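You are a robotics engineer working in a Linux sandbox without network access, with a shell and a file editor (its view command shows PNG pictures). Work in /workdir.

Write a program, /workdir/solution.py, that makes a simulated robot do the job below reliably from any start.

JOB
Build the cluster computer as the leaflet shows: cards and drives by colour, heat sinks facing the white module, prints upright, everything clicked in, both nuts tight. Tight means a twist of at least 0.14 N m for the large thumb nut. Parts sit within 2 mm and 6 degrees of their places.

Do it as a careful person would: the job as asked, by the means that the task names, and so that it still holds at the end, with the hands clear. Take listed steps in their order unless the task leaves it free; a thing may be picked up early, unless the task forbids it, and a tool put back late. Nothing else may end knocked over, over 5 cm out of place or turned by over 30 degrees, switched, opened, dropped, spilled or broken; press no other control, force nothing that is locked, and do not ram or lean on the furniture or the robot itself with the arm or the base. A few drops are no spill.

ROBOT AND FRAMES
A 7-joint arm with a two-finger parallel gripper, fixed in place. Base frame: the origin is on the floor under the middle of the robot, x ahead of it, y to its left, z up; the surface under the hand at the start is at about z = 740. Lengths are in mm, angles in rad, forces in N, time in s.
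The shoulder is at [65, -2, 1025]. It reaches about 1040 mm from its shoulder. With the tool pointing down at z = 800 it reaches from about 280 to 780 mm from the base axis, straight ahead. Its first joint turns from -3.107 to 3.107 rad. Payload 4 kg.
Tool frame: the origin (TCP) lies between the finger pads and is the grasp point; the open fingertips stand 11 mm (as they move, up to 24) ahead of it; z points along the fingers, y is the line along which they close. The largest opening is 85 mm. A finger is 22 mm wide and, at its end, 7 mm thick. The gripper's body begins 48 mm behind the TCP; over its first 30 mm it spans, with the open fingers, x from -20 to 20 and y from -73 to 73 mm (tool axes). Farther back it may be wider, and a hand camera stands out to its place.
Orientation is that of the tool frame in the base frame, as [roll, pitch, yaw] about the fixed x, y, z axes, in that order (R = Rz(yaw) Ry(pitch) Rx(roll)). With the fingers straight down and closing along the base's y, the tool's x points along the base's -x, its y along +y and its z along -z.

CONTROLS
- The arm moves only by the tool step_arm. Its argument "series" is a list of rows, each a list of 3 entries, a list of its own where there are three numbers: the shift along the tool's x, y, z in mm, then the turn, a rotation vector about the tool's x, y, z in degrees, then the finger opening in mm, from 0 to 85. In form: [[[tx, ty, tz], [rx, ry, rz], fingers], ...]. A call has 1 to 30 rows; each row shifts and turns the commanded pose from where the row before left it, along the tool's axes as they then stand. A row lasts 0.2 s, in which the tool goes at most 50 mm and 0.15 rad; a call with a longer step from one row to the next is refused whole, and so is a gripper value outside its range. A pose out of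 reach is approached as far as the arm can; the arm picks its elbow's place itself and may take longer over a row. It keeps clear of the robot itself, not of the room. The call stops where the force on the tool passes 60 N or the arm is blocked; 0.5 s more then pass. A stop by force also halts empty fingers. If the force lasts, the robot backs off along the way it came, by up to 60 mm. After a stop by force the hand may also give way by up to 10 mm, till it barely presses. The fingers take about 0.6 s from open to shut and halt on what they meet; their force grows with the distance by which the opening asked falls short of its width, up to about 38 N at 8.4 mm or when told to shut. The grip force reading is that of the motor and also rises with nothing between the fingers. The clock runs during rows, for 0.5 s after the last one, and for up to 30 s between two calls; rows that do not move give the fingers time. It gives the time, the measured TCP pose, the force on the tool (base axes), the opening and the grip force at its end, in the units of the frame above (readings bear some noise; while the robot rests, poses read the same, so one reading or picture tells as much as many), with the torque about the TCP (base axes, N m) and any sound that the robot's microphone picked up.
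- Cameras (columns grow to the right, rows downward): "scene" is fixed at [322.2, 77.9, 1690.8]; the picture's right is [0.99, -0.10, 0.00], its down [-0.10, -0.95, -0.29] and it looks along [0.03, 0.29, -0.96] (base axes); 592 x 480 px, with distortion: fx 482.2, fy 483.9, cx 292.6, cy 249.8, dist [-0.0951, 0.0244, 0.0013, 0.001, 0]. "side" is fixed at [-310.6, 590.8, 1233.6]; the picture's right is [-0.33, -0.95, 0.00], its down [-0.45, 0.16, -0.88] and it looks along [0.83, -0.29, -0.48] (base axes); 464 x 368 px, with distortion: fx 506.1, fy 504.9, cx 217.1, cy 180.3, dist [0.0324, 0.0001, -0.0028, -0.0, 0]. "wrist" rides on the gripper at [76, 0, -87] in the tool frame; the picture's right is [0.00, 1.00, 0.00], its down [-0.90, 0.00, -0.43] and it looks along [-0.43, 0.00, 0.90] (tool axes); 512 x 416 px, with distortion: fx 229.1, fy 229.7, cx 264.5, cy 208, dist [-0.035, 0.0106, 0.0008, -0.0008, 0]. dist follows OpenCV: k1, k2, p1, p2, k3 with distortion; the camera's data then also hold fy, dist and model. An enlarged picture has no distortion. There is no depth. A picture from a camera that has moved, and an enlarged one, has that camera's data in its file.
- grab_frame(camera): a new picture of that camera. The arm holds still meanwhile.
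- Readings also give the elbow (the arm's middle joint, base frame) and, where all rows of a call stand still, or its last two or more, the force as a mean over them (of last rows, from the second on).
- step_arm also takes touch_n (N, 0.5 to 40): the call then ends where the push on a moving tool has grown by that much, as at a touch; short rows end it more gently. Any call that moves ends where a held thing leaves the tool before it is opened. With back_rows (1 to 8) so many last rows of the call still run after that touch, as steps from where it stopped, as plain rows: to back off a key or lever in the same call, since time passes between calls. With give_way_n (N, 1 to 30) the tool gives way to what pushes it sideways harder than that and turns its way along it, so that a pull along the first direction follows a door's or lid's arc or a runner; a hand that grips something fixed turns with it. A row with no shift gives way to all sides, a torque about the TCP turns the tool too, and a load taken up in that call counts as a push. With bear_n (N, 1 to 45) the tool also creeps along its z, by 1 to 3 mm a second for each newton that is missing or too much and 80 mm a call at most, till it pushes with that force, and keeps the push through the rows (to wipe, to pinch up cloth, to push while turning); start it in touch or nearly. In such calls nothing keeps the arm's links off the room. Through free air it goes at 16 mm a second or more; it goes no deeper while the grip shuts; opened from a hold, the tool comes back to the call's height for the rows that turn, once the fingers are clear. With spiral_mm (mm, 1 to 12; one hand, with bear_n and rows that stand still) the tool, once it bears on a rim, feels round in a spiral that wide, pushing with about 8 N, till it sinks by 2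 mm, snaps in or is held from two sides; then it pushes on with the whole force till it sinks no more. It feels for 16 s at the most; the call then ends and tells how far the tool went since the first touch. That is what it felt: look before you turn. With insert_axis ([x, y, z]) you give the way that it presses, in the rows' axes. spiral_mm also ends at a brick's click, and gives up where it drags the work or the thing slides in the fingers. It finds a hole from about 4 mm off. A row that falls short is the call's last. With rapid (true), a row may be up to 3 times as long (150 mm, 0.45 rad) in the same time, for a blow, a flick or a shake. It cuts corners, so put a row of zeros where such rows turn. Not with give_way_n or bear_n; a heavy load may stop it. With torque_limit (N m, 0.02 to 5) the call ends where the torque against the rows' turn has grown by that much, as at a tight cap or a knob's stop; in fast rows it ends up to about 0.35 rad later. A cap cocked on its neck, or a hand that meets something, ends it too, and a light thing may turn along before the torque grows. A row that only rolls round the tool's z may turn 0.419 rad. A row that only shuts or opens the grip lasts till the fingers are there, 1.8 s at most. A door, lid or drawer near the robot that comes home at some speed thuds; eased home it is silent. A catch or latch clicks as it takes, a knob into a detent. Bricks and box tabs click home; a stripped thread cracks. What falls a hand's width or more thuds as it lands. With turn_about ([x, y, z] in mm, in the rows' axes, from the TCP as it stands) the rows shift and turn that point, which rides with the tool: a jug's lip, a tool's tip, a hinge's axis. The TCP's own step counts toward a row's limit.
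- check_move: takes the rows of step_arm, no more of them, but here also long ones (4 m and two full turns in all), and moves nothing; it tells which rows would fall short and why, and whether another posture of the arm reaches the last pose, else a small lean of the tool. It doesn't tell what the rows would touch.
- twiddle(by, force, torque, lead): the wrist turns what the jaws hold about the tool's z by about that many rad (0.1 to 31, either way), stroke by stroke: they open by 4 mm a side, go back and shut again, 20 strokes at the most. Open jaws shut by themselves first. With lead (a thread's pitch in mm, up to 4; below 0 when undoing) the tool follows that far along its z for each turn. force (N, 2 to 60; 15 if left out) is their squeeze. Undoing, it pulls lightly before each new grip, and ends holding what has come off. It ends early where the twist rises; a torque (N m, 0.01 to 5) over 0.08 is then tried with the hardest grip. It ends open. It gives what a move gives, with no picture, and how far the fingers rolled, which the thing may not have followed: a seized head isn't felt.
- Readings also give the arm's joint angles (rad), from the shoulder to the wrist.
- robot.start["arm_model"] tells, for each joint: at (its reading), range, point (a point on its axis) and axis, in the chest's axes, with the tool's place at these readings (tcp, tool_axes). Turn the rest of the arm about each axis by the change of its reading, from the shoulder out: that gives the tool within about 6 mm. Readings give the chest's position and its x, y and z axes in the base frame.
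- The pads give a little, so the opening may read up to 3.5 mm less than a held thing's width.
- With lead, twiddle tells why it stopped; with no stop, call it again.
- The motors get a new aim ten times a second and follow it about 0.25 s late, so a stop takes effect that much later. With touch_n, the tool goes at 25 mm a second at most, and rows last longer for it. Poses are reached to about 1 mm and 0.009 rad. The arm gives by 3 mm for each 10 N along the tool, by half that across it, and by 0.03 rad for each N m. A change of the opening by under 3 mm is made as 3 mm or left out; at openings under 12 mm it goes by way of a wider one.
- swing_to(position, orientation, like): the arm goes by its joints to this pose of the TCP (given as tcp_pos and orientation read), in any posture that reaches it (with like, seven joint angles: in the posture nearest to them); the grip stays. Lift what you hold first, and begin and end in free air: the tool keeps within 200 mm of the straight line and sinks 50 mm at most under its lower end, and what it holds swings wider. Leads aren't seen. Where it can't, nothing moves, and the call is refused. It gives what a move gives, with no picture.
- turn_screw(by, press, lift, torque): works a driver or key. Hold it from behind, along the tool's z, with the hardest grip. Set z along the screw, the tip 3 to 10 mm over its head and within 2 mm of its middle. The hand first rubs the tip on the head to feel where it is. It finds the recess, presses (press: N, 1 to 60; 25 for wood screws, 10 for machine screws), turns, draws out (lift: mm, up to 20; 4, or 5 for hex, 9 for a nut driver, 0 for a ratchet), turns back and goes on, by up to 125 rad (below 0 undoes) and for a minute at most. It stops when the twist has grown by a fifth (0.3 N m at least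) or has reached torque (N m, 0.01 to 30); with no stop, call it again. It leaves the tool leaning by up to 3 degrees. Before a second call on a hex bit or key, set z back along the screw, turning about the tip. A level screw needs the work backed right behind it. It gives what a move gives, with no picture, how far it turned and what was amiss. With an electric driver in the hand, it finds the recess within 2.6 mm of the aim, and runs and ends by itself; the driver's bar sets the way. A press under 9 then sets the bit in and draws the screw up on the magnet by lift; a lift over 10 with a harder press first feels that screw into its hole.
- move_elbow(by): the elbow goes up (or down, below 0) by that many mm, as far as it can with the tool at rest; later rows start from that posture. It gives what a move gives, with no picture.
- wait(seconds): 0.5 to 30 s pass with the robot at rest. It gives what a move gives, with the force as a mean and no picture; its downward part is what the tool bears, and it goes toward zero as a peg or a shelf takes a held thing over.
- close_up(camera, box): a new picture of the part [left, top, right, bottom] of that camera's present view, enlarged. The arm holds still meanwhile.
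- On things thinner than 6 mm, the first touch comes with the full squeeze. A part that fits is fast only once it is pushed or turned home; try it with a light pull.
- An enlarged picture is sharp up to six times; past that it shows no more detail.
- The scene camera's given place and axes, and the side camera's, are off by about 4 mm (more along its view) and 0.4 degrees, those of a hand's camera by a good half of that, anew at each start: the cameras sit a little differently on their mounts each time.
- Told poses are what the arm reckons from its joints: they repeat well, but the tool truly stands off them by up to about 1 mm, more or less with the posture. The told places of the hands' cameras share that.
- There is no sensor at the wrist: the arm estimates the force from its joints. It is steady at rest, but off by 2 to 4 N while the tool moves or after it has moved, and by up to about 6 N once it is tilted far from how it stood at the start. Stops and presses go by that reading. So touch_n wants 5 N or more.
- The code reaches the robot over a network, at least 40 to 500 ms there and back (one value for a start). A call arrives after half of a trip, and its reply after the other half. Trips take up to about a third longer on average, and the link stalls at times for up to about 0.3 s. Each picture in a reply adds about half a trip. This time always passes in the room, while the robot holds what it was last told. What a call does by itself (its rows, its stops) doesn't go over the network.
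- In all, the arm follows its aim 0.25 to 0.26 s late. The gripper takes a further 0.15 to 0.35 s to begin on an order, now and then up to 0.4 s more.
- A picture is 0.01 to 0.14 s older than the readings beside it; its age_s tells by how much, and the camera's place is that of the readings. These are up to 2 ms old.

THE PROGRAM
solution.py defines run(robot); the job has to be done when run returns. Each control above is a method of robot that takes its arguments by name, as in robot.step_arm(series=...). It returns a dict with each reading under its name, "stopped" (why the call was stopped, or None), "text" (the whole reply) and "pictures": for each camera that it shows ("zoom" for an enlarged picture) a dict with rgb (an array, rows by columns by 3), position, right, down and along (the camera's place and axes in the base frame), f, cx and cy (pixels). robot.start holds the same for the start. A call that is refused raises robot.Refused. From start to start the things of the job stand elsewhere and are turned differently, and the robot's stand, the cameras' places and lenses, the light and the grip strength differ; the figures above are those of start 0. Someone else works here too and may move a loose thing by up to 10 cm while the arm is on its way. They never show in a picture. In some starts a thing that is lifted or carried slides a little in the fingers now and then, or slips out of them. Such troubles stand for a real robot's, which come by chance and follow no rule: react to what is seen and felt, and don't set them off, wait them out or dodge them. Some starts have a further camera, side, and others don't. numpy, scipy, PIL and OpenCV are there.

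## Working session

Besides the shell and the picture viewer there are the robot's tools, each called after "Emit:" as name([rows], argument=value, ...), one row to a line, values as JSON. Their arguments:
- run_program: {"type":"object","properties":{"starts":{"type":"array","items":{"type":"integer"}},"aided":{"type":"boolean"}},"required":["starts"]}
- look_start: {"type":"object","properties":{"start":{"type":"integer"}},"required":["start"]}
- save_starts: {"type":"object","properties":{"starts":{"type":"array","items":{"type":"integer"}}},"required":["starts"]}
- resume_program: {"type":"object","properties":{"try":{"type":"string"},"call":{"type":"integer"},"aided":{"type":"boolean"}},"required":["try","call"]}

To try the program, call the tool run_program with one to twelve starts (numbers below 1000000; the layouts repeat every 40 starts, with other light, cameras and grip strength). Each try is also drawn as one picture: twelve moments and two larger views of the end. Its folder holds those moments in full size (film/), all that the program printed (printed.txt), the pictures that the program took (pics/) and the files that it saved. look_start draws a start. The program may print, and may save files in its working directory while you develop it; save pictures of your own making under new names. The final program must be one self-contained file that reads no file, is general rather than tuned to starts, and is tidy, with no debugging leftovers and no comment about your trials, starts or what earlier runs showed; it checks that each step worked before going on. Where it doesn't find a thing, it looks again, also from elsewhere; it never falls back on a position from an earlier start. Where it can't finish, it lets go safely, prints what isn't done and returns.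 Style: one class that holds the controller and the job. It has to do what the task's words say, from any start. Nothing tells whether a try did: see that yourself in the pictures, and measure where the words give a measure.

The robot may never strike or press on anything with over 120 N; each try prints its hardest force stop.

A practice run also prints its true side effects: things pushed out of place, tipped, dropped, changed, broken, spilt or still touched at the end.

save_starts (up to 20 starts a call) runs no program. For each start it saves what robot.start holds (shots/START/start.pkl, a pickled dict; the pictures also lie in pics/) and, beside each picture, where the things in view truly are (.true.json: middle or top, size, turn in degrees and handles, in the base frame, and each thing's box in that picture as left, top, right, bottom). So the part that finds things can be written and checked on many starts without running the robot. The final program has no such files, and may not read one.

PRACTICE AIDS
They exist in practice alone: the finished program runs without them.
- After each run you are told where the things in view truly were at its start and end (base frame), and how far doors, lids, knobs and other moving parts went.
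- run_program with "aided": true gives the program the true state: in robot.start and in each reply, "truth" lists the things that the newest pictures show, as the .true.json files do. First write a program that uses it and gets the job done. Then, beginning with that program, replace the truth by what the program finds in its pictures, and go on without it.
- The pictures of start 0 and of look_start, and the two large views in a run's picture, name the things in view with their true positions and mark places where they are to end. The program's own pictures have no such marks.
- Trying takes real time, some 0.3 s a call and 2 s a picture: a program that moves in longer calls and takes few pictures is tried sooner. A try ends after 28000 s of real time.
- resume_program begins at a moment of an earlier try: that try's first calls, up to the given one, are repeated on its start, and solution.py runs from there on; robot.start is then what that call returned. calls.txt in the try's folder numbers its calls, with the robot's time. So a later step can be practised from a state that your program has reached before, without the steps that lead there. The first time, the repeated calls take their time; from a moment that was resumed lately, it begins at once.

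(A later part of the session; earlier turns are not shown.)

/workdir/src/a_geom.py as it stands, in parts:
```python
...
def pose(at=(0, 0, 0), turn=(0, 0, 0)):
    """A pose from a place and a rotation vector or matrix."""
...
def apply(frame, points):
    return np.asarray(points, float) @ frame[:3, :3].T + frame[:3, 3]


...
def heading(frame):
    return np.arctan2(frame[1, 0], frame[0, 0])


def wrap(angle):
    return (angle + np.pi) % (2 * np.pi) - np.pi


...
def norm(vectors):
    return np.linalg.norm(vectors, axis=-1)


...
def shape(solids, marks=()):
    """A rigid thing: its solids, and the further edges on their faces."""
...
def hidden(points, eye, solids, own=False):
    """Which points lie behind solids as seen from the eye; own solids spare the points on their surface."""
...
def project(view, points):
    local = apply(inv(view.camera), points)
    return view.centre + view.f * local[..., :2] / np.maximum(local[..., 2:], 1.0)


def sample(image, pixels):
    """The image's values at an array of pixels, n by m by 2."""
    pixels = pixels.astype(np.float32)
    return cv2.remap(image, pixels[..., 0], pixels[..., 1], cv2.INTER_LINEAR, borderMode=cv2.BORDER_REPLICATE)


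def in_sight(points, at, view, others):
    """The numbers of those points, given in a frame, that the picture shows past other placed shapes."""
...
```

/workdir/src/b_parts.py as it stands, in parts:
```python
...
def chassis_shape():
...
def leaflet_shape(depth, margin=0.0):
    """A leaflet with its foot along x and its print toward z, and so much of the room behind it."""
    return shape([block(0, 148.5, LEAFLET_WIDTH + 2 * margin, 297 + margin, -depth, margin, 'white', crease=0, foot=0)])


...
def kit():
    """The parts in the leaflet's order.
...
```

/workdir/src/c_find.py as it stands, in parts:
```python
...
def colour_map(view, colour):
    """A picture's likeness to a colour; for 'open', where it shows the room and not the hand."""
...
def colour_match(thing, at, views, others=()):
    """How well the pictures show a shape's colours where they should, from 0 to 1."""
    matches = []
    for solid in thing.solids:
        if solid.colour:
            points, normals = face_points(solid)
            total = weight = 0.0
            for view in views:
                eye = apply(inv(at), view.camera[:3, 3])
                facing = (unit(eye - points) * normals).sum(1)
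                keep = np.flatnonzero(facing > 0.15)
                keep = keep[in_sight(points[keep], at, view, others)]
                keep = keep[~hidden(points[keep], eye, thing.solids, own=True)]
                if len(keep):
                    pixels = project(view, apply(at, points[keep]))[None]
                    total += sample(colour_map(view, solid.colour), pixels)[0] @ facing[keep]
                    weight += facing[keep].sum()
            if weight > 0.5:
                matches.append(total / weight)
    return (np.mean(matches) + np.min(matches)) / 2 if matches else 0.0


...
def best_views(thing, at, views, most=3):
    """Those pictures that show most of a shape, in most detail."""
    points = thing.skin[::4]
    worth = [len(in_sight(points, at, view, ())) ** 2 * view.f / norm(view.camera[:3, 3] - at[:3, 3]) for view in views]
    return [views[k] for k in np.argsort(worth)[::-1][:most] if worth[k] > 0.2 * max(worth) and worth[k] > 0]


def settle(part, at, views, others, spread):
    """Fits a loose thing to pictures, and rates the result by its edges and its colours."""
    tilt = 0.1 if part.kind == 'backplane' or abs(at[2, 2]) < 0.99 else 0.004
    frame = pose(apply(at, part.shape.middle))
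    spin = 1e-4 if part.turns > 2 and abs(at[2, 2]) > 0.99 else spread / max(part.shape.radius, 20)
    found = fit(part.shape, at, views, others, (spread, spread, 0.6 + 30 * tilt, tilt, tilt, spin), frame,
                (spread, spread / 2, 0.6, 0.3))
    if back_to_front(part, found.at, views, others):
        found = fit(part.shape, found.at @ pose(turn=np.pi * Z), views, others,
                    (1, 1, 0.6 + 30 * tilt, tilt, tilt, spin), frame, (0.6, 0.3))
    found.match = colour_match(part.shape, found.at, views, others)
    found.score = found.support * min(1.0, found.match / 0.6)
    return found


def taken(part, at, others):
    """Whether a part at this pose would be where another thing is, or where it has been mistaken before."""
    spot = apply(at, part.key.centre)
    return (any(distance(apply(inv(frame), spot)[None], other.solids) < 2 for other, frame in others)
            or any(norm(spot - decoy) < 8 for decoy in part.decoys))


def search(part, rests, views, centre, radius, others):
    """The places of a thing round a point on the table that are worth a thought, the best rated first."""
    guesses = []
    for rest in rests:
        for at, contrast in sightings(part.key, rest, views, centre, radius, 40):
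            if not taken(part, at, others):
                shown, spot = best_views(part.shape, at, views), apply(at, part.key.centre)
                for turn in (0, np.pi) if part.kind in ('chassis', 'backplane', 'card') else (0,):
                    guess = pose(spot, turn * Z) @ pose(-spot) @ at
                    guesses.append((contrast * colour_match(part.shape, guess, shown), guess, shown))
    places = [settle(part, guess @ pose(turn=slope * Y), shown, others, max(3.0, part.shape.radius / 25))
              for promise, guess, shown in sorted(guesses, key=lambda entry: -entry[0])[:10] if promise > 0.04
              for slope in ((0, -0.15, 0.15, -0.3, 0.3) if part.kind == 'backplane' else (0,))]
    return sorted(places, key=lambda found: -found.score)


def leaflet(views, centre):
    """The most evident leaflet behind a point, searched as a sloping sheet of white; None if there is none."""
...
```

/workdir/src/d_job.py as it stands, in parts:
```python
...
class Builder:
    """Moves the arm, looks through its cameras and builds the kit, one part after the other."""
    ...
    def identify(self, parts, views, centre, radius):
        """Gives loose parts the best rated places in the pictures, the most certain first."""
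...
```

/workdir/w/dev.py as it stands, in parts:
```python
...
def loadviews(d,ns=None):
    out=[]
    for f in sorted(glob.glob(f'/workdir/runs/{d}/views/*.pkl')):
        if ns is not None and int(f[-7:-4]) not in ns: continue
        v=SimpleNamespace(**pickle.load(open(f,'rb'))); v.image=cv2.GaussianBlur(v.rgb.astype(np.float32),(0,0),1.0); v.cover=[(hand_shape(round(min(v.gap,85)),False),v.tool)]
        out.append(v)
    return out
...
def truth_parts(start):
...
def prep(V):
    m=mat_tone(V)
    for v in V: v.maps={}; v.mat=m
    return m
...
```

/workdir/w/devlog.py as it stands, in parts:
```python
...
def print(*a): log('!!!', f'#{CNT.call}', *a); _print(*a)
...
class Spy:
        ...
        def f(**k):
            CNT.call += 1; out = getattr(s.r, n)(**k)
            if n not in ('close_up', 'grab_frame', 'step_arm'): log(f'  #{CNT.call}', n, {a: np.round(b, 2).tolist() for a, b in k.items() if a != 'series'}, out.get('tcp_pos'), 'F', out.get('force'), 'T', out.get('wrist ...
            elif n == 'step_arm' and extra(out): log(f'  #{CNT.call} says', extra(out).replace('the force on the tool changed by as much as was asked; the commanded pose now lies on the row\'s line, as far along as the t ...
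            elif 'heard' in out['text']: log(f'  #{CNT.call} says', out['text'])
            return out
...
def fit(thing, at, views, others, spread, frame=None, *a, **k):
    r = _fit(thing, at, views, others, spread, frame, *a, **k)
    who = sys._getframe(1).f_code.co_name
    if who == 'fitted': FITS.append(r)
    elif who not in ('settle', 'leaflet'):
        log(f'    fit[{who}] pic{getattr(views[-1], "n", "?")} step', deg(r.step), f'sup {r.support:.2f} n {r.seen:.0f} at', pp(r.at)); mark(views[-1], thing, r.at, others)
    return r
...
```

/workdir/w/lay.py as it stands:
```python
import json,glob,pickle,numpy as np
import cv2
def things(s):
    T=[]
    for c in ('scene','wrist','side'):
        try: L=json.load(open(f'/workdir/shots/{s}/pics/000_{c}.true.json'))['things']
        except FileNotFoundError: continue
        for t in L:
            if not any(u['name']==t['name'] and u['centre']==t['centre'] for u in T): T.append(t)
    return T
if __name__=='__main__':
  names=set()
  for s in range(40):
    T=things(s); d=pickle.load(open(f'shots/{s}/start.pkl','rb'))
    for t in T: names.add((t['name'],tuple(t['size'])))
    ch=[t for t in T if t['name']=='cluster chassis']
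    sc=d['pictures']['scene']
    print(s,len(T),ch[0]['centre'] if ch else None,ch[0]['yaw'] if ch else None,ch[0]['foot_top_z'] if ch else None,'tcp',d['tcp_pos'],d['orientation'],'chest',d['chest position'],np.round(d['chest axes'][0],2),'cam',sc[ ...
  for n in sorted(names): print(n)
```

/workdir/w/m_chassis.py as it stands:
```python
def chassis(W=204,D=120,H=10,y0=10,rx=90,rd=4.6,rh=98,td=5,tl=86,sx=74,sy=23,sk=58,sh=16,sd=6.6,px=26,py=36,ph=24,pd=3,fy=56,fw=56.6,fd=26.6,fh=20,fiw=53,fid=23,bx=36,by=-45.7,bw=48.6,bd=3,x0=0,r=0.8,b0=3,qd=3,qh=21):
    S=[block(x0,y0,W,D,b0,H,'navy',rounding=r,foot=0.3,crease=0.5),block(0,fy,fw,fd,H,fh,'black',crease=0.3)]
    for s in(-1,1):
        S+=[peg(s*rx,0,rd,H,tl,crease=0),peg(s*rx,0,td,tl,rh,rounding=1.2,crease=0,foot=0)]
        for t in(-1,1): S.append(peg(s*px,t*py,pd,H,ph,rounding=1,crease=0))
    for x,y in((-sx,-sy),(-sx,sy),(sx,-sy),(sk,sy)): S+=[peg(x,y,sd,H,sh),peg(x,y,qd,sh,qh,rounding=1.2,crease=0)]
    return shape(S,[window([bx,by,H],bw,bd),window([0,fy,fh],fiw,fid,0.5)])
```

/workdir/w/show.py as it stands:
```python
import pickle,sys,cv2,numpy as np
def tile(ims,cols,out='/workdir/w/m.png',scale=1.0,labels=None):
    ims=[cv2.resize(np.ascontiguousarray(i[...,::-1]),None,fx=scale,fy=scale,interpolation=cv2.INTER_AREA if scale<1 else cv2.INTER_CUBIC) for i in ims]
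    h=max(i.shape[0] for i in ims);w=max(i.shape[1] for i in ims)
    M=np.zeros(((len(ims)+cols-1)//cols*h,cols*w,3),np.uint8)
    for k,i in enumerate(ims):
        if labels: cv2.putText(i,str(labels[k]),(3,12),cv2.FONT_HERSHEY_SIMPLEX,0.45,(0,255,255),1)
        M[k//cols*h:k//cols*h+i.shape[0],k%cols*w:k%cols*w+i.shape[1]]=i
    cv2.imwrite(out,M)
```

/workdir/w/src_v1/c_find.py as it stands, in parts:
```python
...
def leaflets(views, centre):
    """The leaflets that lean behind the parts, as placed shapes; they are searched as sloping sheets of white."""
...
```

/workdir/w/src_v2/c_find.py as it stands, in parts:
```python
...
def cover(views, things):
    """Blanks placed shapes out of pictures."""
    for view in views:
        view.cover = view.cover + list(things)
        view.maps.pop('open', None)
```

```bash
cd /workdir/runs/023_start210; awk '/===== 13 nut/,/===== 14 nut/' log.txt | cut -c1-330; grep -l "left the tool" ../*/log.txt; grep "== saved" log.txt | cut -c1-130
```

```text
===== 13 nut
    plan 20 [ 0.    0.   26.53] cost 0.00 gap 30.0 [  0.68 574.75 766.98  -0.    -0.    -1.73] 0.8s
  #330 move [507.  361.6 822.  -60.    0.1] miss [ 1.17  0.63  1.12 -0.08 -0.13  0.33]  F [1.6, 1.5, 1.6] gap 30.1 t=577.1 
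    confirm pic331 step [ 1.27 -0.   -0.09 -0.    0.   -0.  ] sup 0.81 match 0.93 n 68 at [507.7 360.6 740.4 -60.    0.1]
  #332 move [507.7 360.5 796.9 -60.    0.1] miss [ 0.04 -0.2   0.23 -0.08 -0.13  0.22]  F [-0.7, 0.5, 0.4] gap 30.1 t=578.8 
  #333 move [507.7 360.6 766.9 -60.2   0.1] miss [-0.01 -0.08  0.13 -0.    0.   -0.52] {'touch_n': 8.0} F [1.7, -0.3, 1.8] gap 30.1 t=580.8 
    confirm pic334 step [ 0.1  -0.09 -0.12 -0.    0.   -0.  ] sup 0.83 match 0.96 n 70 at [507.7 360.4 740.2 -60.    0.1]
  #335 move [507.8 360.3 766.8 -59.7   0.1] miss [-0.19 -0.3   0.07  0.04 -0.   -0.04]  F [1.1, -0.2, 2.1] gap 20.0 t=583.0 
  #336 move [507.9 360.6 781.8 -59.7   0.1] miss [-0.29 -0.29  0.3   0.    0.    0.  ]  F [-0.6, 0.8, -0.5] gap 20.0 t=585.0 
  #337 move [307.7 402.  884.9 -47.5   0.1] miss [-1.18  0.03  1.15 -0.21  0.41  0.09]  F [0.5, 0.3, 0.9] gap 20.0 t=587.9 
    feel pic338 sup 0.79 wide 0.80 n 59 in hand [ 0.27 -0.3  -0.15  0.02 -0.02  0.  ] 
    fit[sight] pic338 step [ 0.67 -0.76  0.04 -0.    0.02  0.04] sup 0.72 n 131 at [368.2 334.9 740.  -47.5   0. ]
    sight miss [-1.65  0.35 29.84 -0.27 -0.3  -0.2 ]
  #339 move [307.8 401.2 875.  -47.5   0. ] miss [ 0.25 -0.32 -0.05  0.08 -0.08  0.24]  F [1.2, 0.0, -0.7] gap 20.0 t=589.6 
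  #340 move [307.8 401.1 868.  -47.7   0.1] miss [-0.53  0.32  0.25 -0.    0.   -0.  ] {'touch_n': 8.0} F [-0.3, 0.1, -0.1] gap 20.0 t=590.7 
    feel pic341 sup 0.80 wide 0.81 n 59 in hand [ 0.26 -0.3  -0.1   0.01 -0.02  0.  ] 
    fit[sight] pic341 step [-0.06 -0.4   0.01 -0.   -0.01 -0.03] sup 0.68 n 18 at [367.9 335.1 740.  -47.5   0. ]
    sight miss [-0.19 -0.18 13.95  0.01  0.13 -0.16]
  #342 says stopped in row 4: touch
  #342 move [307.3 401.4 844.9 -47.7   0.1] miss [  0.29  -0.44 -13.89   0.19   0.03   0.03] {'touch_n': 8.0} F [-1.2, 0.0, 0.9] gap 19.6 t=593.0 STOP
    feel pic343 sup 0.80 wide 0.81 n 59 in hand [ 0.28 -0.36 -0.1   0.01 -0.06  0.  ] 
    fit[sight] pic343 step [ 0.11 -0.33 -0.01 -0.   -0.   -0.01] sup 0.47 n 5 at [367.9 334.9 740.  -47.5   0. ]
    sight miss [-0.1   0.17  4.89  0.17  0.1  -0.12]
  #344 move [307.6 401.4 858.8 -47.7   0.2] miss [ 0.07 -0.22  0.04  0.03  0.04  0.07]  F [-1.3, -0.2, 0.4] gap 25.6 t=595.1 
  #345 move [307.7 401.4 903.8 -47.7   0.2] miss [-0.11  0.55 -0.2   0.06 -0.   -0.06]  F [0.0, 0.5, 0.9] gap 25.6 t=596.7 
    fit[height_in_seat] pic346 step [-0.15  0.06 -0.07 -0.02 -0.   -0.01] sup 0.81 n 68 at [307.1 401.6 832.1 -47.7   0.2]
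    height in seat 4.8 clicked False
  #347 move [307.2 401.4 878.7 173.    0. ] miss [-0.42  0.04  0.73 -0.32 -0.11 -0.24]  F [-0.4, -2.1, 0.4] gap 28.8 t=604.0 
  #348 move [307.6 401.4 878.  172.9   0.3] miss [-0.    0.   -0.4   0.   -0.   -0.19]  F [-0.3, -2.1, 0.3] gap 28.8 t=605.2 
  #349 move [307.2 401.4 858.7 173.    0. ] miss [ 0.6  -0.69  0.83  0.21  0.23  0.27] {'touch_n': 8.0} F [-1.8, -1.7, -0.1] gap 28.8 t=607.1 
  #350 twiddle {'by': 4.0, 'lead': 0.7, 'torque': 0.22} [309.3, 399.5, 857.4] F [0.6, 1.2, 0.3] T [-0.35, 0.08, -0.1] 29.5 t=617.7 fingers rolled: 3.997 | strokes: 2
  #351 move [308.6 399.7 858.1 172.6   0.6] miss [-0.29  0.03 -0.5  -0.03 -0.06 -0.05]  F [0.1, 0.6, -0.2] gap 26.8 t=622.7 
  #352 move [307.2 401.4 858.3 173.    0. ] miss [-0.32  0.03  0.48 -0.03  0.29 -0.13] {'touch_n': 8.0} F [0.8, -1.0, 0.7] gap 26.8 t=623.7 
  #353 twiddle {'by': 4.0, 'lead': 0.7, 'torque': 0.22} [309.2, 400.4, 857.0] F [-1.2, 1.8, 1.2] T [-0.46, -0.13, -0.06] 29.5 t=634.3 fingers rolled: 3.997 | strokes: 2
  #354 move [308.5 400.6 857.7 172.8   0. ] miss [ 0.17  0.58 -0.4  -0.34 -0.02 -0.44]  F [-0.8, -0.2, -0.8] gap 29.5 t=638.7 
  #355 move [307.2 401.4 857.8 173.    0. ] miss [-0.08 -0.51  0.34  0.38 -0.11  0.62] {'touch_n': 8.0} F [-0.3, 0.0, -1.8] gap 29.5 t=639.7 
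  #356 twiddle {'by': 4.0, 'lead': 0.7, 'torque': 0.22} [309.1, 400.4, 855.9] F [-0.2, -0.8, 0.0] T [-0.05, -0.06, -0.02] 29.5 t=650.3 fingers rolled: 3.997 | strokes: 2
  #357 move [308.4 400.6 856.6 172.8   0.3] miss [-0.74 -0.31 -1.1  -0.2  -0.05 -0.04]  F [0.2, -0.8, -0.5] gap 29.5 t=654.6 
  #358 move [307.2 401.4 857.4 173.    0. ] miss [1.18 0.75 0.09 0.21 0.06 0.5 ] {'touch_n': 8.0} F [0.0, -0.6, -0.2] gap 29.5 t=655.7 
  #359 twiddle {'by': 4.0, 'lead': 0.7, 'torque': 0.22} [309.6, 399.6, 855.9] F [0.1, 0.8, 0.0] T [-0.14, -0.1, -0.09] 28.8 t=666.2 fingers rolled: 3.997 | strokes: 2
  #360 move [308.9 399.8 856.6 172.7   0.2] miss [-0.31 -0.06 -0.4  -0.13 -0.08 -0.11]  F [-0.6, -0.2, -1.3] gap 28.4 t=670.6 
  #361 move [307.2 401.4 856.9 173.    0. ] miss [ 0.59  0.02  0.55  0.21 -0.11 -0.18] {'touch_n': 8.0} F [-1.0, -0.5, -0.5] gap 28.8 t=671.6 
  #362 twiddle {'by': 4.0, 'lead': 0.7, 'torque': 0.22} [309.5, 399.7, 854.6] F [-0.6, -0.3, -0.8] T [-0.1, -0.02, -0.04] 28.8 t=682.2 fingers rolled: 3.997 | strokes: 2
  #363 move [308.8 399.9 855.3 172.8   0.3] miss [-0.39  0.15 -0.5  -0.3   0.29  0.04]  F [-0.7, 0.1, -0.6] gap 28.8 t=686.6 
  #364 move [307.2 401.4 856.5 173.    0. ] miss [ 0.54  0.43 -0.2   0.21  0.11 -0.13] {'touch_n': 8.0} F [0.0, -0.4, -0.5] gap 28.8 t=687.6 
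  #365 twiddle {'by': 4.0, 'lead': 0.7, 'torque': 0.22} [309.3, 399.8, 855.1] F [0.0, 0.2, 1.8] T [-0.08, -0.11, -0.09] 28.8 t=698.1 fingers rolled: 3.997 | strokes: 2
  #366 move [308.6 400.  855.8 172.9   0.2] miss [ 0.24  0.37 -1.1  -0.24 -0.11 -0.45]  F [0.2, 0.6, -0.5] gap 28.8 t=702.4 
  #367 move [307.2 401.4 856.1 173.    0. ] miss [-0.42  0.04  0.96  0.21  0.17 -0.01] {'touch_n': 8.0} F [-0.1, -0.2, -0.6] gap 28.8 t=703.4 
  #368 twiddle {'by': 4.0, 'lead': 0.7, 'torque': 0.22} [308.8, 400.4, 854.4] F [0.4, 0.3, 0.0] T [-0.12, 0.16, 0.06] 28.8 t=714.2 fingers rolled: 3.997 | strokes: 2
  #369 move [308.1 400.6 855.1 172.8   0.1] miss [-0.15 -0.38 -0.2   0.03 -0.07 -0.3 ]  F [-2.3, 0.8, 0.5] gap 28.4 t=718.6 
  #370 move [307.2 401.4 855.6 173.    0. ] miss [ 0.37 -0.16  0.21  0.32 -0.11 -0.01] {'touch_n': 8.0} F [-1.1, 0.1, -0.3] gap 28.8 t=719.6 
  #371 twiddle {'by': 4.0, 'lead': 0.7, 'torque': 0.22} [309.1, 400.0, 853.8] F [-1.7, 0.1, 1.1] T [-0.03, -0.28, -0.08] 28.8 t=730.2 fingers rolled: 3.997 | strokes: 2
  #372 move [308.4 400.2 854.5 172.7   0.1] miss [ 0.15  0.38 -1.    0.12  0.23  0.03]  F [-0.3, -0.6, 1.5] gap 28.8 t=734.5 
  #373 move [307.2 401.4 855.2 173.    0. ] miss [ 0.49  0.03  0.47  0.21 -0.29  0.45] {'touch_n': 8.0} F [0.3, -1.1, 0.3] gap 28.8 t=735.6 
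  #374 twiddle {'by': 4.0, 'lead': 0.7, 'torque': 0.22} [308.9, 400.0, 853.5] F [0.7, -0.9, -1.0] T [0.02, 0.08, -0.13] 28.8 t=746.1 fingers rolled: 3.997 | strokes: 2
  #375 move [308.2 400.2 854.2 172.9   0.2] miss [-0.6   0.88 -1.   -0.16 -0.07 -0.23]  F [1.4, -1.4, -0.4] gap 28.8 t=750.4 
  #376 move [307.2 401.4 854.7 173.    0. ] miss [ 0.08 -0.83  0.92  0.21 -0.23 -0.01] {'touch_n': 8.0} F [-0.2, -1.4, 0.2] gap 28.8 t=751.4 
  #377 twiddle {'by': 4.0, 'lead': 0.7, 'torque': 0.22} [308.2, 400.6, 852.4] F [1.0, 0.1, 1.4] T [-0.2, 0.04, -0.12] 28.8 t=775.6 fingers rolled: 2.74 | strokes: 4 | stopped: the twist at the wrist rose to the torque asked for
  #378 move [307.5 400.8 853.1 172.8   0.4] miss [-0.25 -0.37  0.1  -0.05  0.38 -0.16]  F [-0.5, 0.1, 0.9] gap 28.8 t=778.1 
  #379 move [307.2 401.4 854.4 173.    0. ] miss [-0.18  0.31 -0.18  0.09 -0.34  0.27] {'touch_n': 8.0} F [-0.8, 1.1, 1.0] gap 28.8 t=779.1 
  #380 twiddle {'by': 4.0, 'lead': 0.7, 'torque': 0.22} [308.3, 401.1, 853.9] F [-0.6, -0.5, -0.5] T [-0.1, -0.08, -0.08] 29.5 t=791.1 fingers rolled: 0.035 | strokes: 2 | stopped: the twist at the wrist rose to the torque asked for
  #381 move [307.6 401.3 899.6 160.4   0.3] miss [ 0.31 -0.3  -0.1  -0.   -0.    0.  ]  F [-0.2, 1.4, 1.2] gap 29.5 t=792.5 
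    fit[height_in_seat] pic382 step [ 0.32  0.43  0.7  -0.19  0.15  0.  ] sup 0.78 n 70 at [307.7 401.5 828.6 -47.7   0.3]
    height in seat 1.3 clicked False
== saved 14 at call 382 t=792.5 real 1106 cpu 62 joints [0.325, 1.058, -1.475, 1.62, 1.065, 1.466, 0.908]
===== 14 nut
../009_start0/log.txt
../023_start210/log.txt
== saved 0 at call 41 t=85.1 real 107 cpu 26 joints [0.894, 0.265, -0.258, 1.85, 0.075, 1.033, 0.885]
== saved c49 at call 49 t=104.2 real 128 cpu 28 joints [1.196, 0.309, 0.374, 2.112, -0.347, 0.77, -1.642]
== saved 1 at call 81 t=164.7 real 206 cpu 34 joints [0.641, 0.623, -0.23, 1.777, 0.197, 0.761, 1.337]
== saved 2 at call 104 t=207.2 real 258 cpu 35 joints [1.018, 0.635, 0.517, 1.791, -0.412, 0.822, -1.136]
== saved 3 at call 127 t=252.6 real 317 cpu 37 joints [1.265, 0.635, 0.454, 1.77, -0.375, 0.808, -1.461]
== saved 4 at call 146 t=279.2 real 344 cpu 38 joints [1.105, 0.682, 0.459, 1.655, -0.368, 0.888, -1.326]
== saved 5 at call 167 t=309.9 real 378 cpu 40 joints [0.653, 0.545, -0.251, 1.881, 0.192, 0.738, 1.306]
== saved 6 at call 184 t=338.2 real 407 cpu 42 joints [0.906, 0.675, 0.145, 1.597, -0.119, 0.859, 0.026]
== saved 7 at call 211 t=381.3 real 483 cpu 45 joints [1.276, 0.571, 0.557, 1.7, -0.349, 0.976, -1.422]
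== saved 8 at call 232 t=419.6 real 541 cpu 48 joints [1.223, 0.55, 0.548, 1.735, -0.33, 0.941, -1.375]
== saved 9 at call 253 t=455.9 real 595 cpu 50 joints [1.168, 0.552, 0.541, 1.731, -0.326, 0.948, -1.323]
== saved 10 at call 276 t=494.3 real 658 cpu 53 joints [1.107, 0.557, 0.532, 1.723, -0.316, 0.955, -1.283]
== saved 11 at call 295 t=522.7 real 694 cpu 55 joints [1.262, 0.585, 0.368, 1.689, -0.243, 0.913, -1.103]
== saved 12 at call 312 t=548.4 real 727 cpu 56 joints [0.953, 0.574, 0.494, 1.745, -0.342, 0.906, -1.141]
== saved 13 at call 329 t=573.0 real 757 cpu 59 joints [1.162, 0.546, 0.499, 1.738, -0.316, 0.932, -1.363]
== saved 14 at call 382 t=792.5 real 1106 cpu 62 joints [0.325, 1.058, -1.475, 1.62, 1.065, 1.466, 0.908]
== saved 15 at call 437 t=1000.2 real 1522 cpu 65 joints [-0.084, 1.004, -1.428, 1.663, 1.009, 1.4, 0.735]
== saved 16 at call 498 t=1089.4 real 1697 cpu 79 joints [0.452, 0.595, -0.707, 1.644, 0.428, 1.059, -2.112]
== saved 17 at call 519 t=1118.9 real 1771 cpu 81 joints [0.398, 0.581, -0.7, 1.653, 0.415, 1.058, -2.051]
== saved 18 at call 568 t=1184.5 real 1894 cpu 88 joints [0.417, 0.546, -0.572, 1.662, 0.337, 1.031, -1.925]
```

```bash
cd /workdir; cat > w/crops.py <<'E'
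from dev import *
def views_of(d,ns):
    V=loadviews(d,ns)
    for v in V: v.maps={}; v.cover+= [(leaflet_shape(130,3),a) for a in v.leaflets]
    return V
def crop(v,pt,r=40,size=200):
    p=project(v,np.asarray(pt,float)); s=v.f/apply(inv(v.camera),pt)[2]*r
    if not (0<p[0]<v.rgb.shape[1] and 0<p[1]<v.rgb.shape[0]): return None
    M=np.array([[2*s/size,0,p[0]-s],[0,2*s/size,p[1]-s]])
    return cv2.warpAffine(v.rgb,M,(size,size),flags=cv2.INTER_CUBIC|cv2.WARP_INVERSE_MAP)
if __name__=='__main__':
    d=sys.argv[1]; a,b=int(sys.argv[2]),int(sys.argv[3]); pt=[float(x) for x in sys.argv[4:7]]; r=float(sys.argv[7])
    V=views_of(d,range(a,b+1)); C=[(crop(v,pt,r,300),v.n) for v in V]; C=[c for c in C if c[0] is not None]
    tile([c[0] for c in C],4,labels=[c[1] for c in C]); print(V[0].rgb.shape,V[0].f)
E
cd w; python crops.py 023_start210 13 35 550 226 765 60
```

```text
(416, 512, 3) 392.3
```

View /workdir/w/m.png

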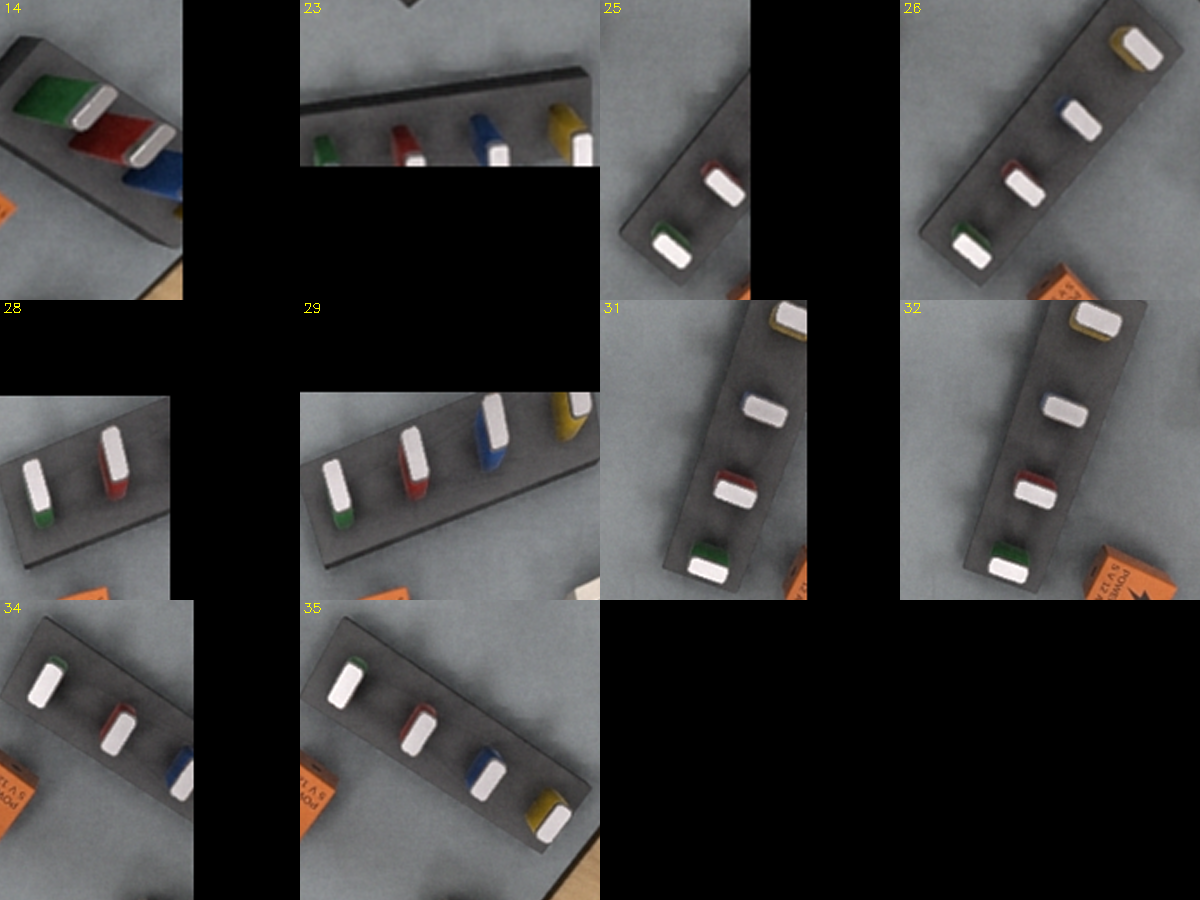

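```bash
cd /workdir; cat w/td.py w/tda.sh w/lay.py; ls runs/021_start163 runs/021_start163/views runs/020_start168/views; head -30 runs/021_start163/log.txt | cut -c1-200
```

```text
exec(open('/workdir/w/dev.py').read())
import time
for d in sys.argv[1:]:
    s=int(d.split('start')[1]); V=loadviews(d,range(7,15)); m=prep(V); ch=V[0].chassis; _,T=truth_parts(s); t0=time.time()
    L=[]
    while len(L)<2 and (at:=leaflet(V,apply(ch,(0,20,0)))) is not None:
        L.append((leaflet_shape(60,8),at)); cover(V,L[-1:])
    V2=loadviews(d,range(3,7))
    for v in V2: v.maps={}; v.mat=m; v.camera=v.told@inv(V[0].told)@V[0].camera
    cover(V2,L); V+=V2
    P=kit(); known=[(chassis_shape(),ch)]+L; out=[]
    for p in sorted(P,key=lambda p:p.kind in('pillar','fan','drive')):
        r=search(p,[pose(p.stand*Z)],V,apply(ch,(0,20,0)),450,known)
        if r.at is None: out.append(f'{p.name}: NONE'); continue
        p.at=r.at; known.append((p.shape,r.at))
        c=[(norm((t.at-r.at)[:2,3]),np.degrees(wrap(heading(r.at)-heading(t.at)))) for t in T if t.name==p.name and t.at is not None]
        e=min(c) if c else None
        bad=e and (e[0]>3 or (p.turns==1 and p.kind!='card' and abs(e[1])>10))
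        if bad or r.score<0.56 or not e: out.append(f"{p.name}: {r.support:.2f}/{r.match:.2f} "+(f"e{e[0]:.1f} {e[1]:.0f}°" if e else str(apply(inv(ch),r.at[:3,3])[:2].round()))+(' BAD' if bad else ''))
    print(d,len(L),' | '.join(out),f'{time.time()-t0:.0f}s',flush=True)
    tile([draw(v,[k for k in known if k not in L] if 0 else known[:1]+known[1+len(L):]) for v in V[:8]],4,out=f'/workdir/w/det{s}.png',scale=0.8)
#!/bin/bash
cd /workdir; export OMP_NUM_THREADS=1 OPENBLAS_NUM_THREADS=1
python w/td.py 021_start{163,168,169,171,174,181,182,188,189} > w/td1.txt 2>&1 &
python w/td.py 021_start{192,196,199} 011_start{0,2,5,9,14,15} > w/td2.txt 2>&1; wait; cat w/td1.txt w/td2.txt | sed -E 's/blue (card|drive): 0\.[5-9][0-9]\/0\.[4-9][0-9] \[[^]]*\]( \| )?//g'
import json,glob,pickle,numpy as np
import cv2
def things(s):
    T=[]
    for c in ('scene','wrist','side'):
        try: L=json.load(open(f'/workdir/shots/{s}/pics/000_{c}.true.json'))['things']
        except FileNotFoundError: continue
        for t in L:
            if not any(u['name']==t['name'] and u['centre']==t['centre'] for u in T): T.append(t)
    return T
if __name__=='__main__':
  names=set()
  for s in range(40):
    T=things(s); d=pickle.load(open(f'shots/{s}/start.pkl','rb'))
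    for t in T: names.add((t['name'],tuple(t['size'])))
    ch=[t for t in T if t['name']=='cluster chassis']
    sc=d['pictures']['scene']
    print(s,len(T),ch[0]['centre'] if ch else None,ch[0]['yaw'] if ch else None,ch[0]['foot_top_z'] if ch else None,'tcp',d['tcp_pos'],d['orientation'],'chest',d['chest position'],np.round(d['chest axes'][0],2),'cam',sc['position'],sc['f'],list(d['pictures']),d['pictures']['wrist']['f'],d['pictures']['wrist']['rgb'].shape,sc['rgb'].shape)
  for n in sorted(names): print(n)
runs/020_start168/views:
001.pkl
002.pkl

runs/021_start163:
calls.txt
film
film.png
log.txt
pics
printed.txt
solution.py
state_survey.pkl
views

runs/021_start163/views:
001.pkl
002.pkl
003.pkl
004.pkl
005.pkl
006.pkl
007.pkl
008.pkl
009.pkl
010.pkl
011.pkl
012.pkl
013.pkl
014.pkl
[0.096, 0.265, -0.546, 1.426, 0.14, 1.489, 2.505]
  #1 swing_to {'position': [314.52, 415.17, 1072.15], 'orientation': [3.14, 0.0, 1.02], 'like': [1.02, 0.4, 0.0, 1.4, 0.0, 1.3, -0.0]} [314.8, 415.1, 1072.1] F [1.6, -1.4, -0.1] T [0.27, 0.26, 0.14] 8
chassis [377.7 486.7 741.7 -38.5   0.3] [0.998, 0.429, -0.031, 1.225, 0.016, 1.491, -0.007] pics 2
  #4 move [361.9 529.6 894.7 -57.8   0. ] miss [-1.11 -0.11  0.08  0.26 -0.23  0.22]  F [2.4, -0.5, 1.5] gap 85.2 t=12.9 
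  #6 move [353.2 485.2 954.7  16.7   0. ] miss [ 0.7   0.73 -0.75 -0.09 -0.11  0.16]  F [1.7, 0.0, -1.0] gap 85.2 t=16.0 
  #8 move [388.9 453.7 894.7  96.9   0. ] miss [-0.21  0.36  0.6  -0.02 -0.23 -0.24]  F [0.6, -0.1, 1.3] gap 85.2 t=19.2 
  #10 move [415.7 489.6 954.7 171.4   0. ] miss [ 0.19 -0.05 -0.53 -0.21 -0.    0.16]  F [0.4, 0.4, -0.7] gap 85.2 t=22.3 
calibrated [380.2 483.5 740.  -38.5   0. ] [ 1.83 -0.9   0.77 -0.21  0.2   0.17] [ 5.05 -0.14  0.09]
  #12 move [ 187.5  473.4 1053.    74.9    0. ] miss [-0.13  0.51 -1.58  0.32 -0.17  0.04]  F [0.9, 0.2, -0.1] gap 85.2 t=26.3 
  #15 move [ 337.2  674.7 1038.3   67.7   15. ] miss [-0.51  0.14  0.64  0.16 -0.22  0.16]  F [0.6, 0.0, 0.0] gap 85.2 t=28.7 
  #18 move [ 573.   518.5 1038.5   45.3   15. ] miss [ 1.17 -0.2  -0.64  0.02  0.18 -0.17]  F [-0.2, 0.4, -0.7] gap 85.2 t=31.4 
  #21 move [ 446.1  302.1 1052.7   38.     0. ] miss [-0.53  0.04 -0.68  0.09  0.11  0.18]  F [1.7, 0.6, 0.7] gap 85.2 t=33.7 
== saved survey at call 23 t=33.7 real 36 cpu 2
```

```bash
cd /workdir; cp -r src w/src_v3; python - <<'E'
import re
p='src/c_find.py'; s=open(p).read()
s=s.replace("""                keep = np.flatnonzero(facing > 0.15)
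                keep = keep[in_sight(points[keep], at, view, others)]
                keep = keep[~hidden(points[keep], eye, thing.solids, own=True)]
                if len(keep):
                    pixels = project(view, apply(at, points[keep]))[None]
                    total += sample(colour_map(view, solid.colour), pixels)[0] @ facing[keep]
                    weight += facing[keep].sum()
            if weight > 0.5:
                matches.append(total / weight)
""","""                keep = np.flatnonzero(facing > 0.15)
                keep = keep[in_sight(points[keep], at, view, others)]
                keep = keep[~hidden(points[keep], eye, thing.solids, own=True)]
                if len(keep):
                    pixels = project(view, apply(at, points[keep]))[None]
                    total += sample(colour_map(view, solid.colour), pixels)[0] @ facing[keep] ** 2
                    weight += facing[keep] @ facing[keep]
            if weight > 0.1:
                matches.append(total / weight)
""")
s=s.replace("""def settle(part, at, views, others, spread):
    \"\"\"Fits a loose thing to pictures, and rates the result by its edges and its colours.\"\"\"
""","""def settle(part, at, views, others, spread):
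    \"\"\"Fits a loose thing to pictures, and rates the result by its edges and its colours.\"\"\"
    best = best_views(part.shape, at, views)
""")
s=s.replace("found = fit(part.shape, at, views, others, (spread, spread, 0.6","found = fit(part.shape, at, best, others, (spread, spread, 0.6")
s=s.replace("found = fit(part.shape, found.at @ pose(turn=np.pi * Z), views, others,","found = fit(part.shape, found.at @ pose(turn=np.pi * Z), best, others,")
s=s.replace("""                shown, spot = best_views(part.shape, at, views), apply(at, part.key.centre)
""","""                spot = apply(at, part.key.centre)
                shown = [view for view in views if len(in_sight(part.shape.corners, at, view, ()))]
""")
open(p,'w').write(s)
E
cat > w/ti.py <<'E'
# offline test of identify on saved survey views
import os,sys,time
os.environ['OMP_NUM_THREADS']='1'
exec(open('/workdir/w/dev.py').read())
exec(compile(open('/workdir/src/d_job.py').read(),'d','exec'))
def offline(d):
    s=int(d.split('start')[1]); V=loadviews(d); old=int(d[:3])<22
    if old:
        V=loadviews(d,range(7,15)); m=prep(V); ch=V[0].chassis
    else:
        V=loadviews(d,range(12,30)); m=V[0].mat; ch=V[0].chassis
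        for v in V: v.maps={}
    b=Builder.__new__(Builder); b.parts=kit(); b.chassis=ch; b.chassis_shape=chassis_shape(); b.leaflets=[]; b.held=None; b.table=740.
    while len(b.leaflets)<3 and (at:=leaflet(V,ch[:3,3])) is not None:
        b.leaflets.append((leaflet_shape(130,3),at))
        for v in V: v.cover.append(b.leaflets[-1]); v.maps.pop('open',None)
    return s,b,V
if __name__=='__main__':
  for d in sys.argv[1:]:
    s,b,V=offline(d); _,T=truth_parts(s); t0=time.time(); R={}
    _s=search
    def search(part,*a):
        R[part.name]=r=_s(part,*a); return r
    b.identify(b.parts,V,b.chassis[:3,3],480); search=_s; out=[]
    for p in b.parts:
        if p.at is None:
            c=[norm((t.at[:3,3]-p.hint)[:2]) for t in T if t.name==p.name and t.at is not None] if p.hint is not None else [-1]
            out.append(f'{p.name}: NONE hint {min(c,default=-2):.0f} '+' '.join(f'{f.support:.2f}/{f.match:.2f}' for f in R[p.name][:1])); continue
        c=[(norm((t.at-p.at)[:2,3]),np.degrees(wrap(heading(p.at)-heading(t.at)))) for t in T if t.name==p.name and t.at is not None]
        e=min(c) if c else None
        bad=e and (e[0]>3 or (p.turns==1 and abs(e[1])>10))
        r=min(R[p.name],key=lambda f:norm((f.at-p.at)[:3,3]))
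        if bad or r.score<0.55: out.append(f"{p.name}: {r.support:.2f}/{r.match:.2f} "+(f"e{e[0]:.1f} {e[1]:.0f}°" if e else '')+(' BAD' if bad else ''))
    print(d,len(b.leaflets),' | '.join(out),f'{time.time()-t0:.0f}s',flush=True)
E
cat > w/tia.sh <<'E'
#!/bin/bash
cd /workdir; export OMP_NUM_THREADS=1 OPENBLAS_NUM_THREADS=1
L=("$@"); n=${#L[@]}; h=$(( (n+1)/2 ))
python w/ti.py "${L[@]:0:h}" > w/td1.txt 2>&1 &
python w/ti.py "${L[@]:h}" > w/td2.txt 2>&1; wait; cat w/td1.txt w/td2.txt
E
chmod +x w/tia.sh; w/tia.sh 023_start210 021_start{163,168,169,171,174,181,182,188,189,192,196,199} 011_start{0,2,5,9,14}
```

```text
023_start210 2 backplane: 0.67/0.90 e4.2 -0° BAD | white module: 0.73/0.99 e4.1 1° BAD | orange module: 0.80/0.95 e3.3 -0° BAD | guide: 0.74/0.93 e3.8 -0° BAD | guide: 0.69/0.92 e3.5 -0° BAD | fan: 0.82/0.96 e3.5 -180° BAD | pillar: 0.70/0.98 e4.0 42° BAD | pillar: 0.70/0.97 e4.2 42° BAD | plate: 0.70/1.00 e4.0 -180° BAD | red drive: NONE hint 3 0.70/0.29 | yellow drive: 0.67/0.47 e3.9 -172° BAD | green drive: NONE hint 4 0.59/0.31 | blue drive: 0.67/0.46  19s
021_start163 2 yellow card: NONE hint 5 0.47/0.98 | red drive: NONE hint 437 0.53/0.52 | yellow drive: NONE hint 1 0.71/0.38 | green drive: NONE hint -1 0.44/0.56 | blue drive: NONE hint -2 0.69/0.19 16s
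021_start168 2 yellow drive: NONE hint 0 0.71/0.39 | blue drive: NONE hint -2 0.69/0.40 27s
021_start169 2 yellow card: 0.75/0.81 e0.6 180° BAD | green drive: NONE hint 1 0.64/0.43 | blue drive: 0.66/0.49  21s
021_start171 2 green drive: 0.71/0.55 e372.9 87° BAD | blue drive: NONE hint -2 0.70/0.39 22s
021_start174 2 yellow card: 0.51/0.83 e6.0 176° BAD | blue card: 0.54/0.78  | green drive: NONE hint 1 0.55/0.52 | blue drive: 0.68/0.46  18s
021_start181 1 red drive: 0.69/0.42 e0.6 -176° | green drive: NONE hint 0 0.62/0.44 19s
021_start182 2 fan: 0.51/0.93 e352.6 164° BAD | yellow card: 0.62/0.61 e1.9 -180° BAD 18s
021_start188 2 white module: 0.59/0.64 e393.1 168° BAD | green card: 0.72/0.87 e1.2 -180° BAD | yellow drive: 0.63/0.51 e1.6 179° | green drive: NONE hint 0 0.61/0.41 | blue drive: 0.69/0.42  20s
021_start189 2 yellow card: 0.64/0.47 e1.6 -0° | yellow drive: 0.73/0.42 e1.5 -180° | blue drive: NONE hint -2 0.72/0.39 16s
021_start192 2 guide: 0.63/0.95 e3.3 0° BAD | red card: NONE hint 2 0.64/0.43 | green card: 0.72/0.47 e3.6 0° BAD | yellow drive: NONE hint -1 0.71/0.11 | green drive: 0.64/0.47 e1.4 -172° | blue drive: NONE hint -2 0.63/0.39 15s
021_start196 2 yellow drive: NONE hint 6 0.43/0.27 25s
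021_start199 2 yellow card: 0.66/0.80 e1.0 180° BAD | yellow drive: NONE hint 0 0.55/0.51 | green drive: NONE hint 0 0.53/0.50 | blue drive: NONE hint -2 0.63/0.32 21s
011_start0 2 red card: 0.68/0.48 e1.0 -1° | red drive: 0.71/0.41 e0.9 176° | blue drive: NONE hint -2 0.66/0.44 21s
011_start2 1 guide: 0.49/0.84 e134.1 -112° BAD | red drive: NONE hint 2 0.58/0.33 | yellow drive: NONE hint 2 0.76/0.16 | blue drive: NONE hint -2 0.56/0.51 21s
011_start5 2 red drive: 0.64/0.48 e1.3 178° | yellow drive: NONE hint -1 0.44/0.19 | blue drive: NONE hint -2 0.45/0.64 22s
011_start9 2 red drive: 0.63/0.47 e1.7 169° | yellow drive: NONE hint 496 0.53/0.26 | blue drive: NONE hint -2 0.60/0.27 22s
011_start14 2 guide: NONE hint 19 0.81/0.92 | yellow card: 0.67/0.65 e0.7 179° BAD | red drive: 0.64/0.46 e1.3 -177° | yellow drive: NONE hint 2 0.73/0.32 20s
```

```bash
cd /workdir/w; python - <<'E'
from dev import *
for s in range(0,40,2):
    ch,T=truth_parts(s)
    print(s,[(p.name[:1],int(np.degrees(heading(p.at))), apply(inv(ch),p.at[:3,3])[:2].round().astype(int).tolist()) for p in T if p.kind=='card' and p.at is not None])
E
grep -n "card" ../runs/023_start210/log.txt | head -3; awk '/===== 7 yellow card/,/===== 8/' ../runs/023_start210/log.txt | cut -c1-200
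```

```text
0 [('r', -42, [-179, 9]), ('y', -42, [-240, 15]), ('g', -42, [-150, 7])]
2 [('r', -65, [-199, -7]), ('y', -65, [-256, 13]), ('g', -65, [-172, -18])]
4 [('r', -44, [-181, -35]), ('y', -44, [-240, -39]), ('g', -44, [-150, -33])]
6 [('r', -38, [-186, -10]), ('y', -38, [-245, -19]), ('g', -38, [-156, -6])]
8 [('r', -40, [-195, -4]), ('y', -40, [-255, -9]), ('g', -40, [-165, -1])]
10 [('r', -42, [-177, 48]), ('y', -42, [-237, 42]), ('g', -42, [-148, 50])]
12 [('r', -37, [-211, -2]), ('y', -37, [-269, -18]), ('g', -37, [-182, 6])]
14 [('r', -44, [-203, -28]), ('y', -44, [-263, -25]), ('g', -44, [-173, -30])]
16 [('r', -63, [-195, -14]), ('y', -63, [-252, 7]), ('g', -63, [-168, -24])]
18 [('r', -54, [-173, -21]), ('y', -54, [-233, -12]), ('g', -54, [-144, -26])]
20 [('r', -46, [-200, 22]), ('y', -46, [-260, 21]), ('g', -46, [-169, 23])]
22 [('r', -109, [-195, 21]), ('y', -109, [-252, 40]), ('g', -109, [-166, 11])]
24 [('r', -50, [-204, -12]), ('y', -50, [-264, -8]), ('g', -50, [-175, -15])]
26 [('r', -45, [-185, -20]), ('y', -45, [-246, -20]), ('g', -45, [-155, -20])]
28 [('r', -57, [207, -11]), ('y', -57, [262, -33]), ('g', -57, [178, 0])]
30 [('r', -98, [-199, -37]), ('y', -98, [-258, -29]), ('g', -98, [-169, -41])]
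32 [('r', -45, [-186, -20]), ('y', -45, [-246, -20]), ('g', -45, [-155, -20])]
34 [('r', -46, [-200, -35]), ('y', -46, [-260, -35]), ('g', -46, [-170, -35])]
36 [('r', -81, [-220, -2]), ('y', -81, [-280, -7]), ('g', -81, [-190, 1])]
38 [('r', -46, [-177, 6]), ('y', -46, [-236, 17]), ('g', -46, [-148, 1])]
21:    search red card 0.64 (0.65/0.59) [281. 497. -43.] | 0.36 (0.41/0.53) [ 837.  336. -155.]
22:    search yellow card 0.76 (0.76/0.88) [238. 538. -41.] | 0.06 (0.33/0.11) [271. 267. 109.]
23:    search green card 0.57 (0.57/0.73) [304. 477. -43.] | 0.18 (0.48/0.23) [ 228.  321. -102.] | 0.13 (0.45/0.17) [227. 313. -69.]
===== 7 yellow card
    plan 44 [ 0.    0.   83.31] cost 0.00 gap 54.0 [  1.26 564.88 829.14  -0.01  -0.01  -1.98] 0.1s
  #212 move [236.7 537.8 884.1 -41.4   0.5] miss [-0.73  0.96  0.65 -0.1  -0.06  0.13]  F [0.4, 0.7, 0.3] gap 54.4 t=384.4 
    confirm pic213 step [ 1.31 -0.51 -0.7  -0.05  0.07 -0.87] sup 0.78 match 0.94 n 139 at [238.3 537.1 745.1 -42.3   0.4]
  #214 move [237.6 536.7 858.4 -42.3   0.4] miss [ 0.   -0.62 -0.32 -0.06  0.07 -0.27]  F [-0.5, -0.1, 1.0] gap 54.4 t=386.0 
  #215 move [237.7 536.9 828.4 -42.    0.4] miss [ 0.62 -0.03  0.58 -0.   -0.   -0.  ] {'touch_n': 8.0} F [-0.4, -1.3, 1.1] gap 54.4 t=388.1 
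    confirm pic216 step [ 0.04  0.02 -0.19 -0.04  0.    0.11] sup 0.76 match 0.90 n 97 at [238.3 537.1 744.9 -42.2   0.4]
  #217 move [238.3 536.6 828.2 -42.    0.3] miss [-0.31  0.06 -0.17  0.09  0.09 -0.  ]  F [-0.5, -1.4, 1.1] gap 43.9 t=390.6 
  #218 move [238.  536.8 847.4 -42.    0.4] miss [ 0.1  -0.49 -0.2  -0.   -0.   -0.  ]  F [-0.7, 0.1, -0.1] gap 43.9 t=391.8 
  #219 move [360.  344.6 943.3 -47.4   0. ] miss [-0.6   1.77  0.51 -0.03  0.13  0.1 ]  F [1.2, 0.9, 0.8] gap 43.9 t=394.7 
    feel pic220 sup 0.72 wide 0.72 n 121 in hand [ 0.44 -0.45 -0.54  0.07  0.16 -0.07] 
    fit[sight] pic220 step [-0.23  0.29 -0.16 -0.01  0.01  0.02] sup 0.63 n 468 at [368.5 335.7 739.8 -47.4   0. ]
    sight miss [-0.66 -2.32 98.64 -0.15  0.11 -0.18]
  #221 move [360.4 345.3 917.8 -47.3   0.2] miss [ 0.81 -0.29  1.16 -0.15 -0.04  0.19]  F [-1.0, -0.1, -0.3] gap 43.9 t=396.9 
  #222 move [360.6 345.4 868.2 -47.5   0.1] miss [-0.16  0.18 -0.99  0.   -0.   -0.  ] {'touch_n': 8.0} F [0.7, 2.4, -0.2] gap 43.9 t=399.6 
    feel pic223 sup 0.73 wide 0.73 n 122 in hand [ 0.55 -0.47 -0.55  0.06 -0.05 -0.08] 
    fit[sight] pic223 step [-0.06  0.19  0.11 -0.01 -0.02  0.01] sup 0.64 n 220 at [368.6 335.7 740.1 -47.4   0. ]
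    sight miss [-0.32 -0.08 24.88 -0.16 -0.05 -0.19]
  #224 says stopped in row 6: touch
  #224 move [360.3 345.7 836.4 -47.5   0.1] miss [  0.28  -0.64 -13.82   0.02   0.09   0.  ] {'touch_n': 8.0} F [0.1, 0.4, 1.5] gap 43.9 t=402.6 STOP
    feel pic225 sup 0.72 wide 0.72 n 107 in hand [ 0.49 -0.49 -0.33  0.02 -0.49 -0.09] 
    fit[sight] pic225 step [ 0.19  0.53 -0.04 -0.01 -0.   -0.03] sup 0.66 n 201 at [369.  335.9 740.  -47.4   0. ]
    sight miss [ 0.52  0.25  5.94 -0.15 -0.53 -0.16]
  #226 says stopped in row 5: touch
  #226 move [361.1 345.9 836.2 -47.5   0.1] miss [ -0.05   0.11 -14.03   0.05   0.08   0.01] {'touch_n': 13} F [0.2, -0.6, 1.3] gap 43.9 t=405.4 STOP
  #227 says stopped in row 6: touch
  #227 move [361.  345.9 834.5 -47.5   0.1] miss [  0.04   0.17 -15.7    0.    -0.    -0.  ] {'touch_n': 19} F [-0.1, -0.5, 1.4] gap 43.9 t=407.5 STOP
  #228 says the tool went since the first touch: [-0.2, -1.7, -5.9] | heard: snap | stopped in row 5: it sank and bears again, or is held from two sides; the commanded pose is now the measured one
  #228 move [360.9 345.8 850.2 -47.5   0.1] miss [ 1.32  1.35  6.2   0.7   0.52 -0.  ] {'bear_n': 20, 'spiral_mm': 3.0} F [-0.1, 1.4, 1.1] gap 43.9 t=415.7 STOP
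    feel pic229 sup 0.70 wide 0.68 n 96 in hand [ 0.34 -0.48 -0.32  0.07  0.54 -0.04] 
    fit[sight] pic229 step [-0.07 -0.01 -0.14 -0.02  0.03 -0.07] sup 0.68 n 213 at [368.7 335.8 739.9 -47.5   0. ]
    sight miss [ 1.03 -0.17 -0.09  0.43 -0.02 -0.11]
  #230 move [360.7 344.1 843.9 -47.5   0.7] miss [ 0.2  -0.02 -0.06  0.13  0.11 -0.05]  F [-0.2, 1.2, 0.0] gap 50.4 t=418.0 
  #231 move [360.5 343.7 889.  -47.5   0.9] miss [ 0.26 -1.06 -0.29  0.    0.    0.  ]  F [-0.7, 0.9, -1.3] gap 50.4 t=419.6 
    fit[height_in_seat] pic232 step [-0.2   0.01 -0.08 -0.14  0.08 -0.09] sup 0.76 n 137 at [360.4 344.6 760.2 -47.7   0.3]
    height in seat -0.3 clicked True
== saved 8 at call 232 t=419.6 real 541 cpu 48 joints [1.223, 0.55, 0.548, 1.735, -0.33, 0.941, -1.375]
===== 8 green card
```

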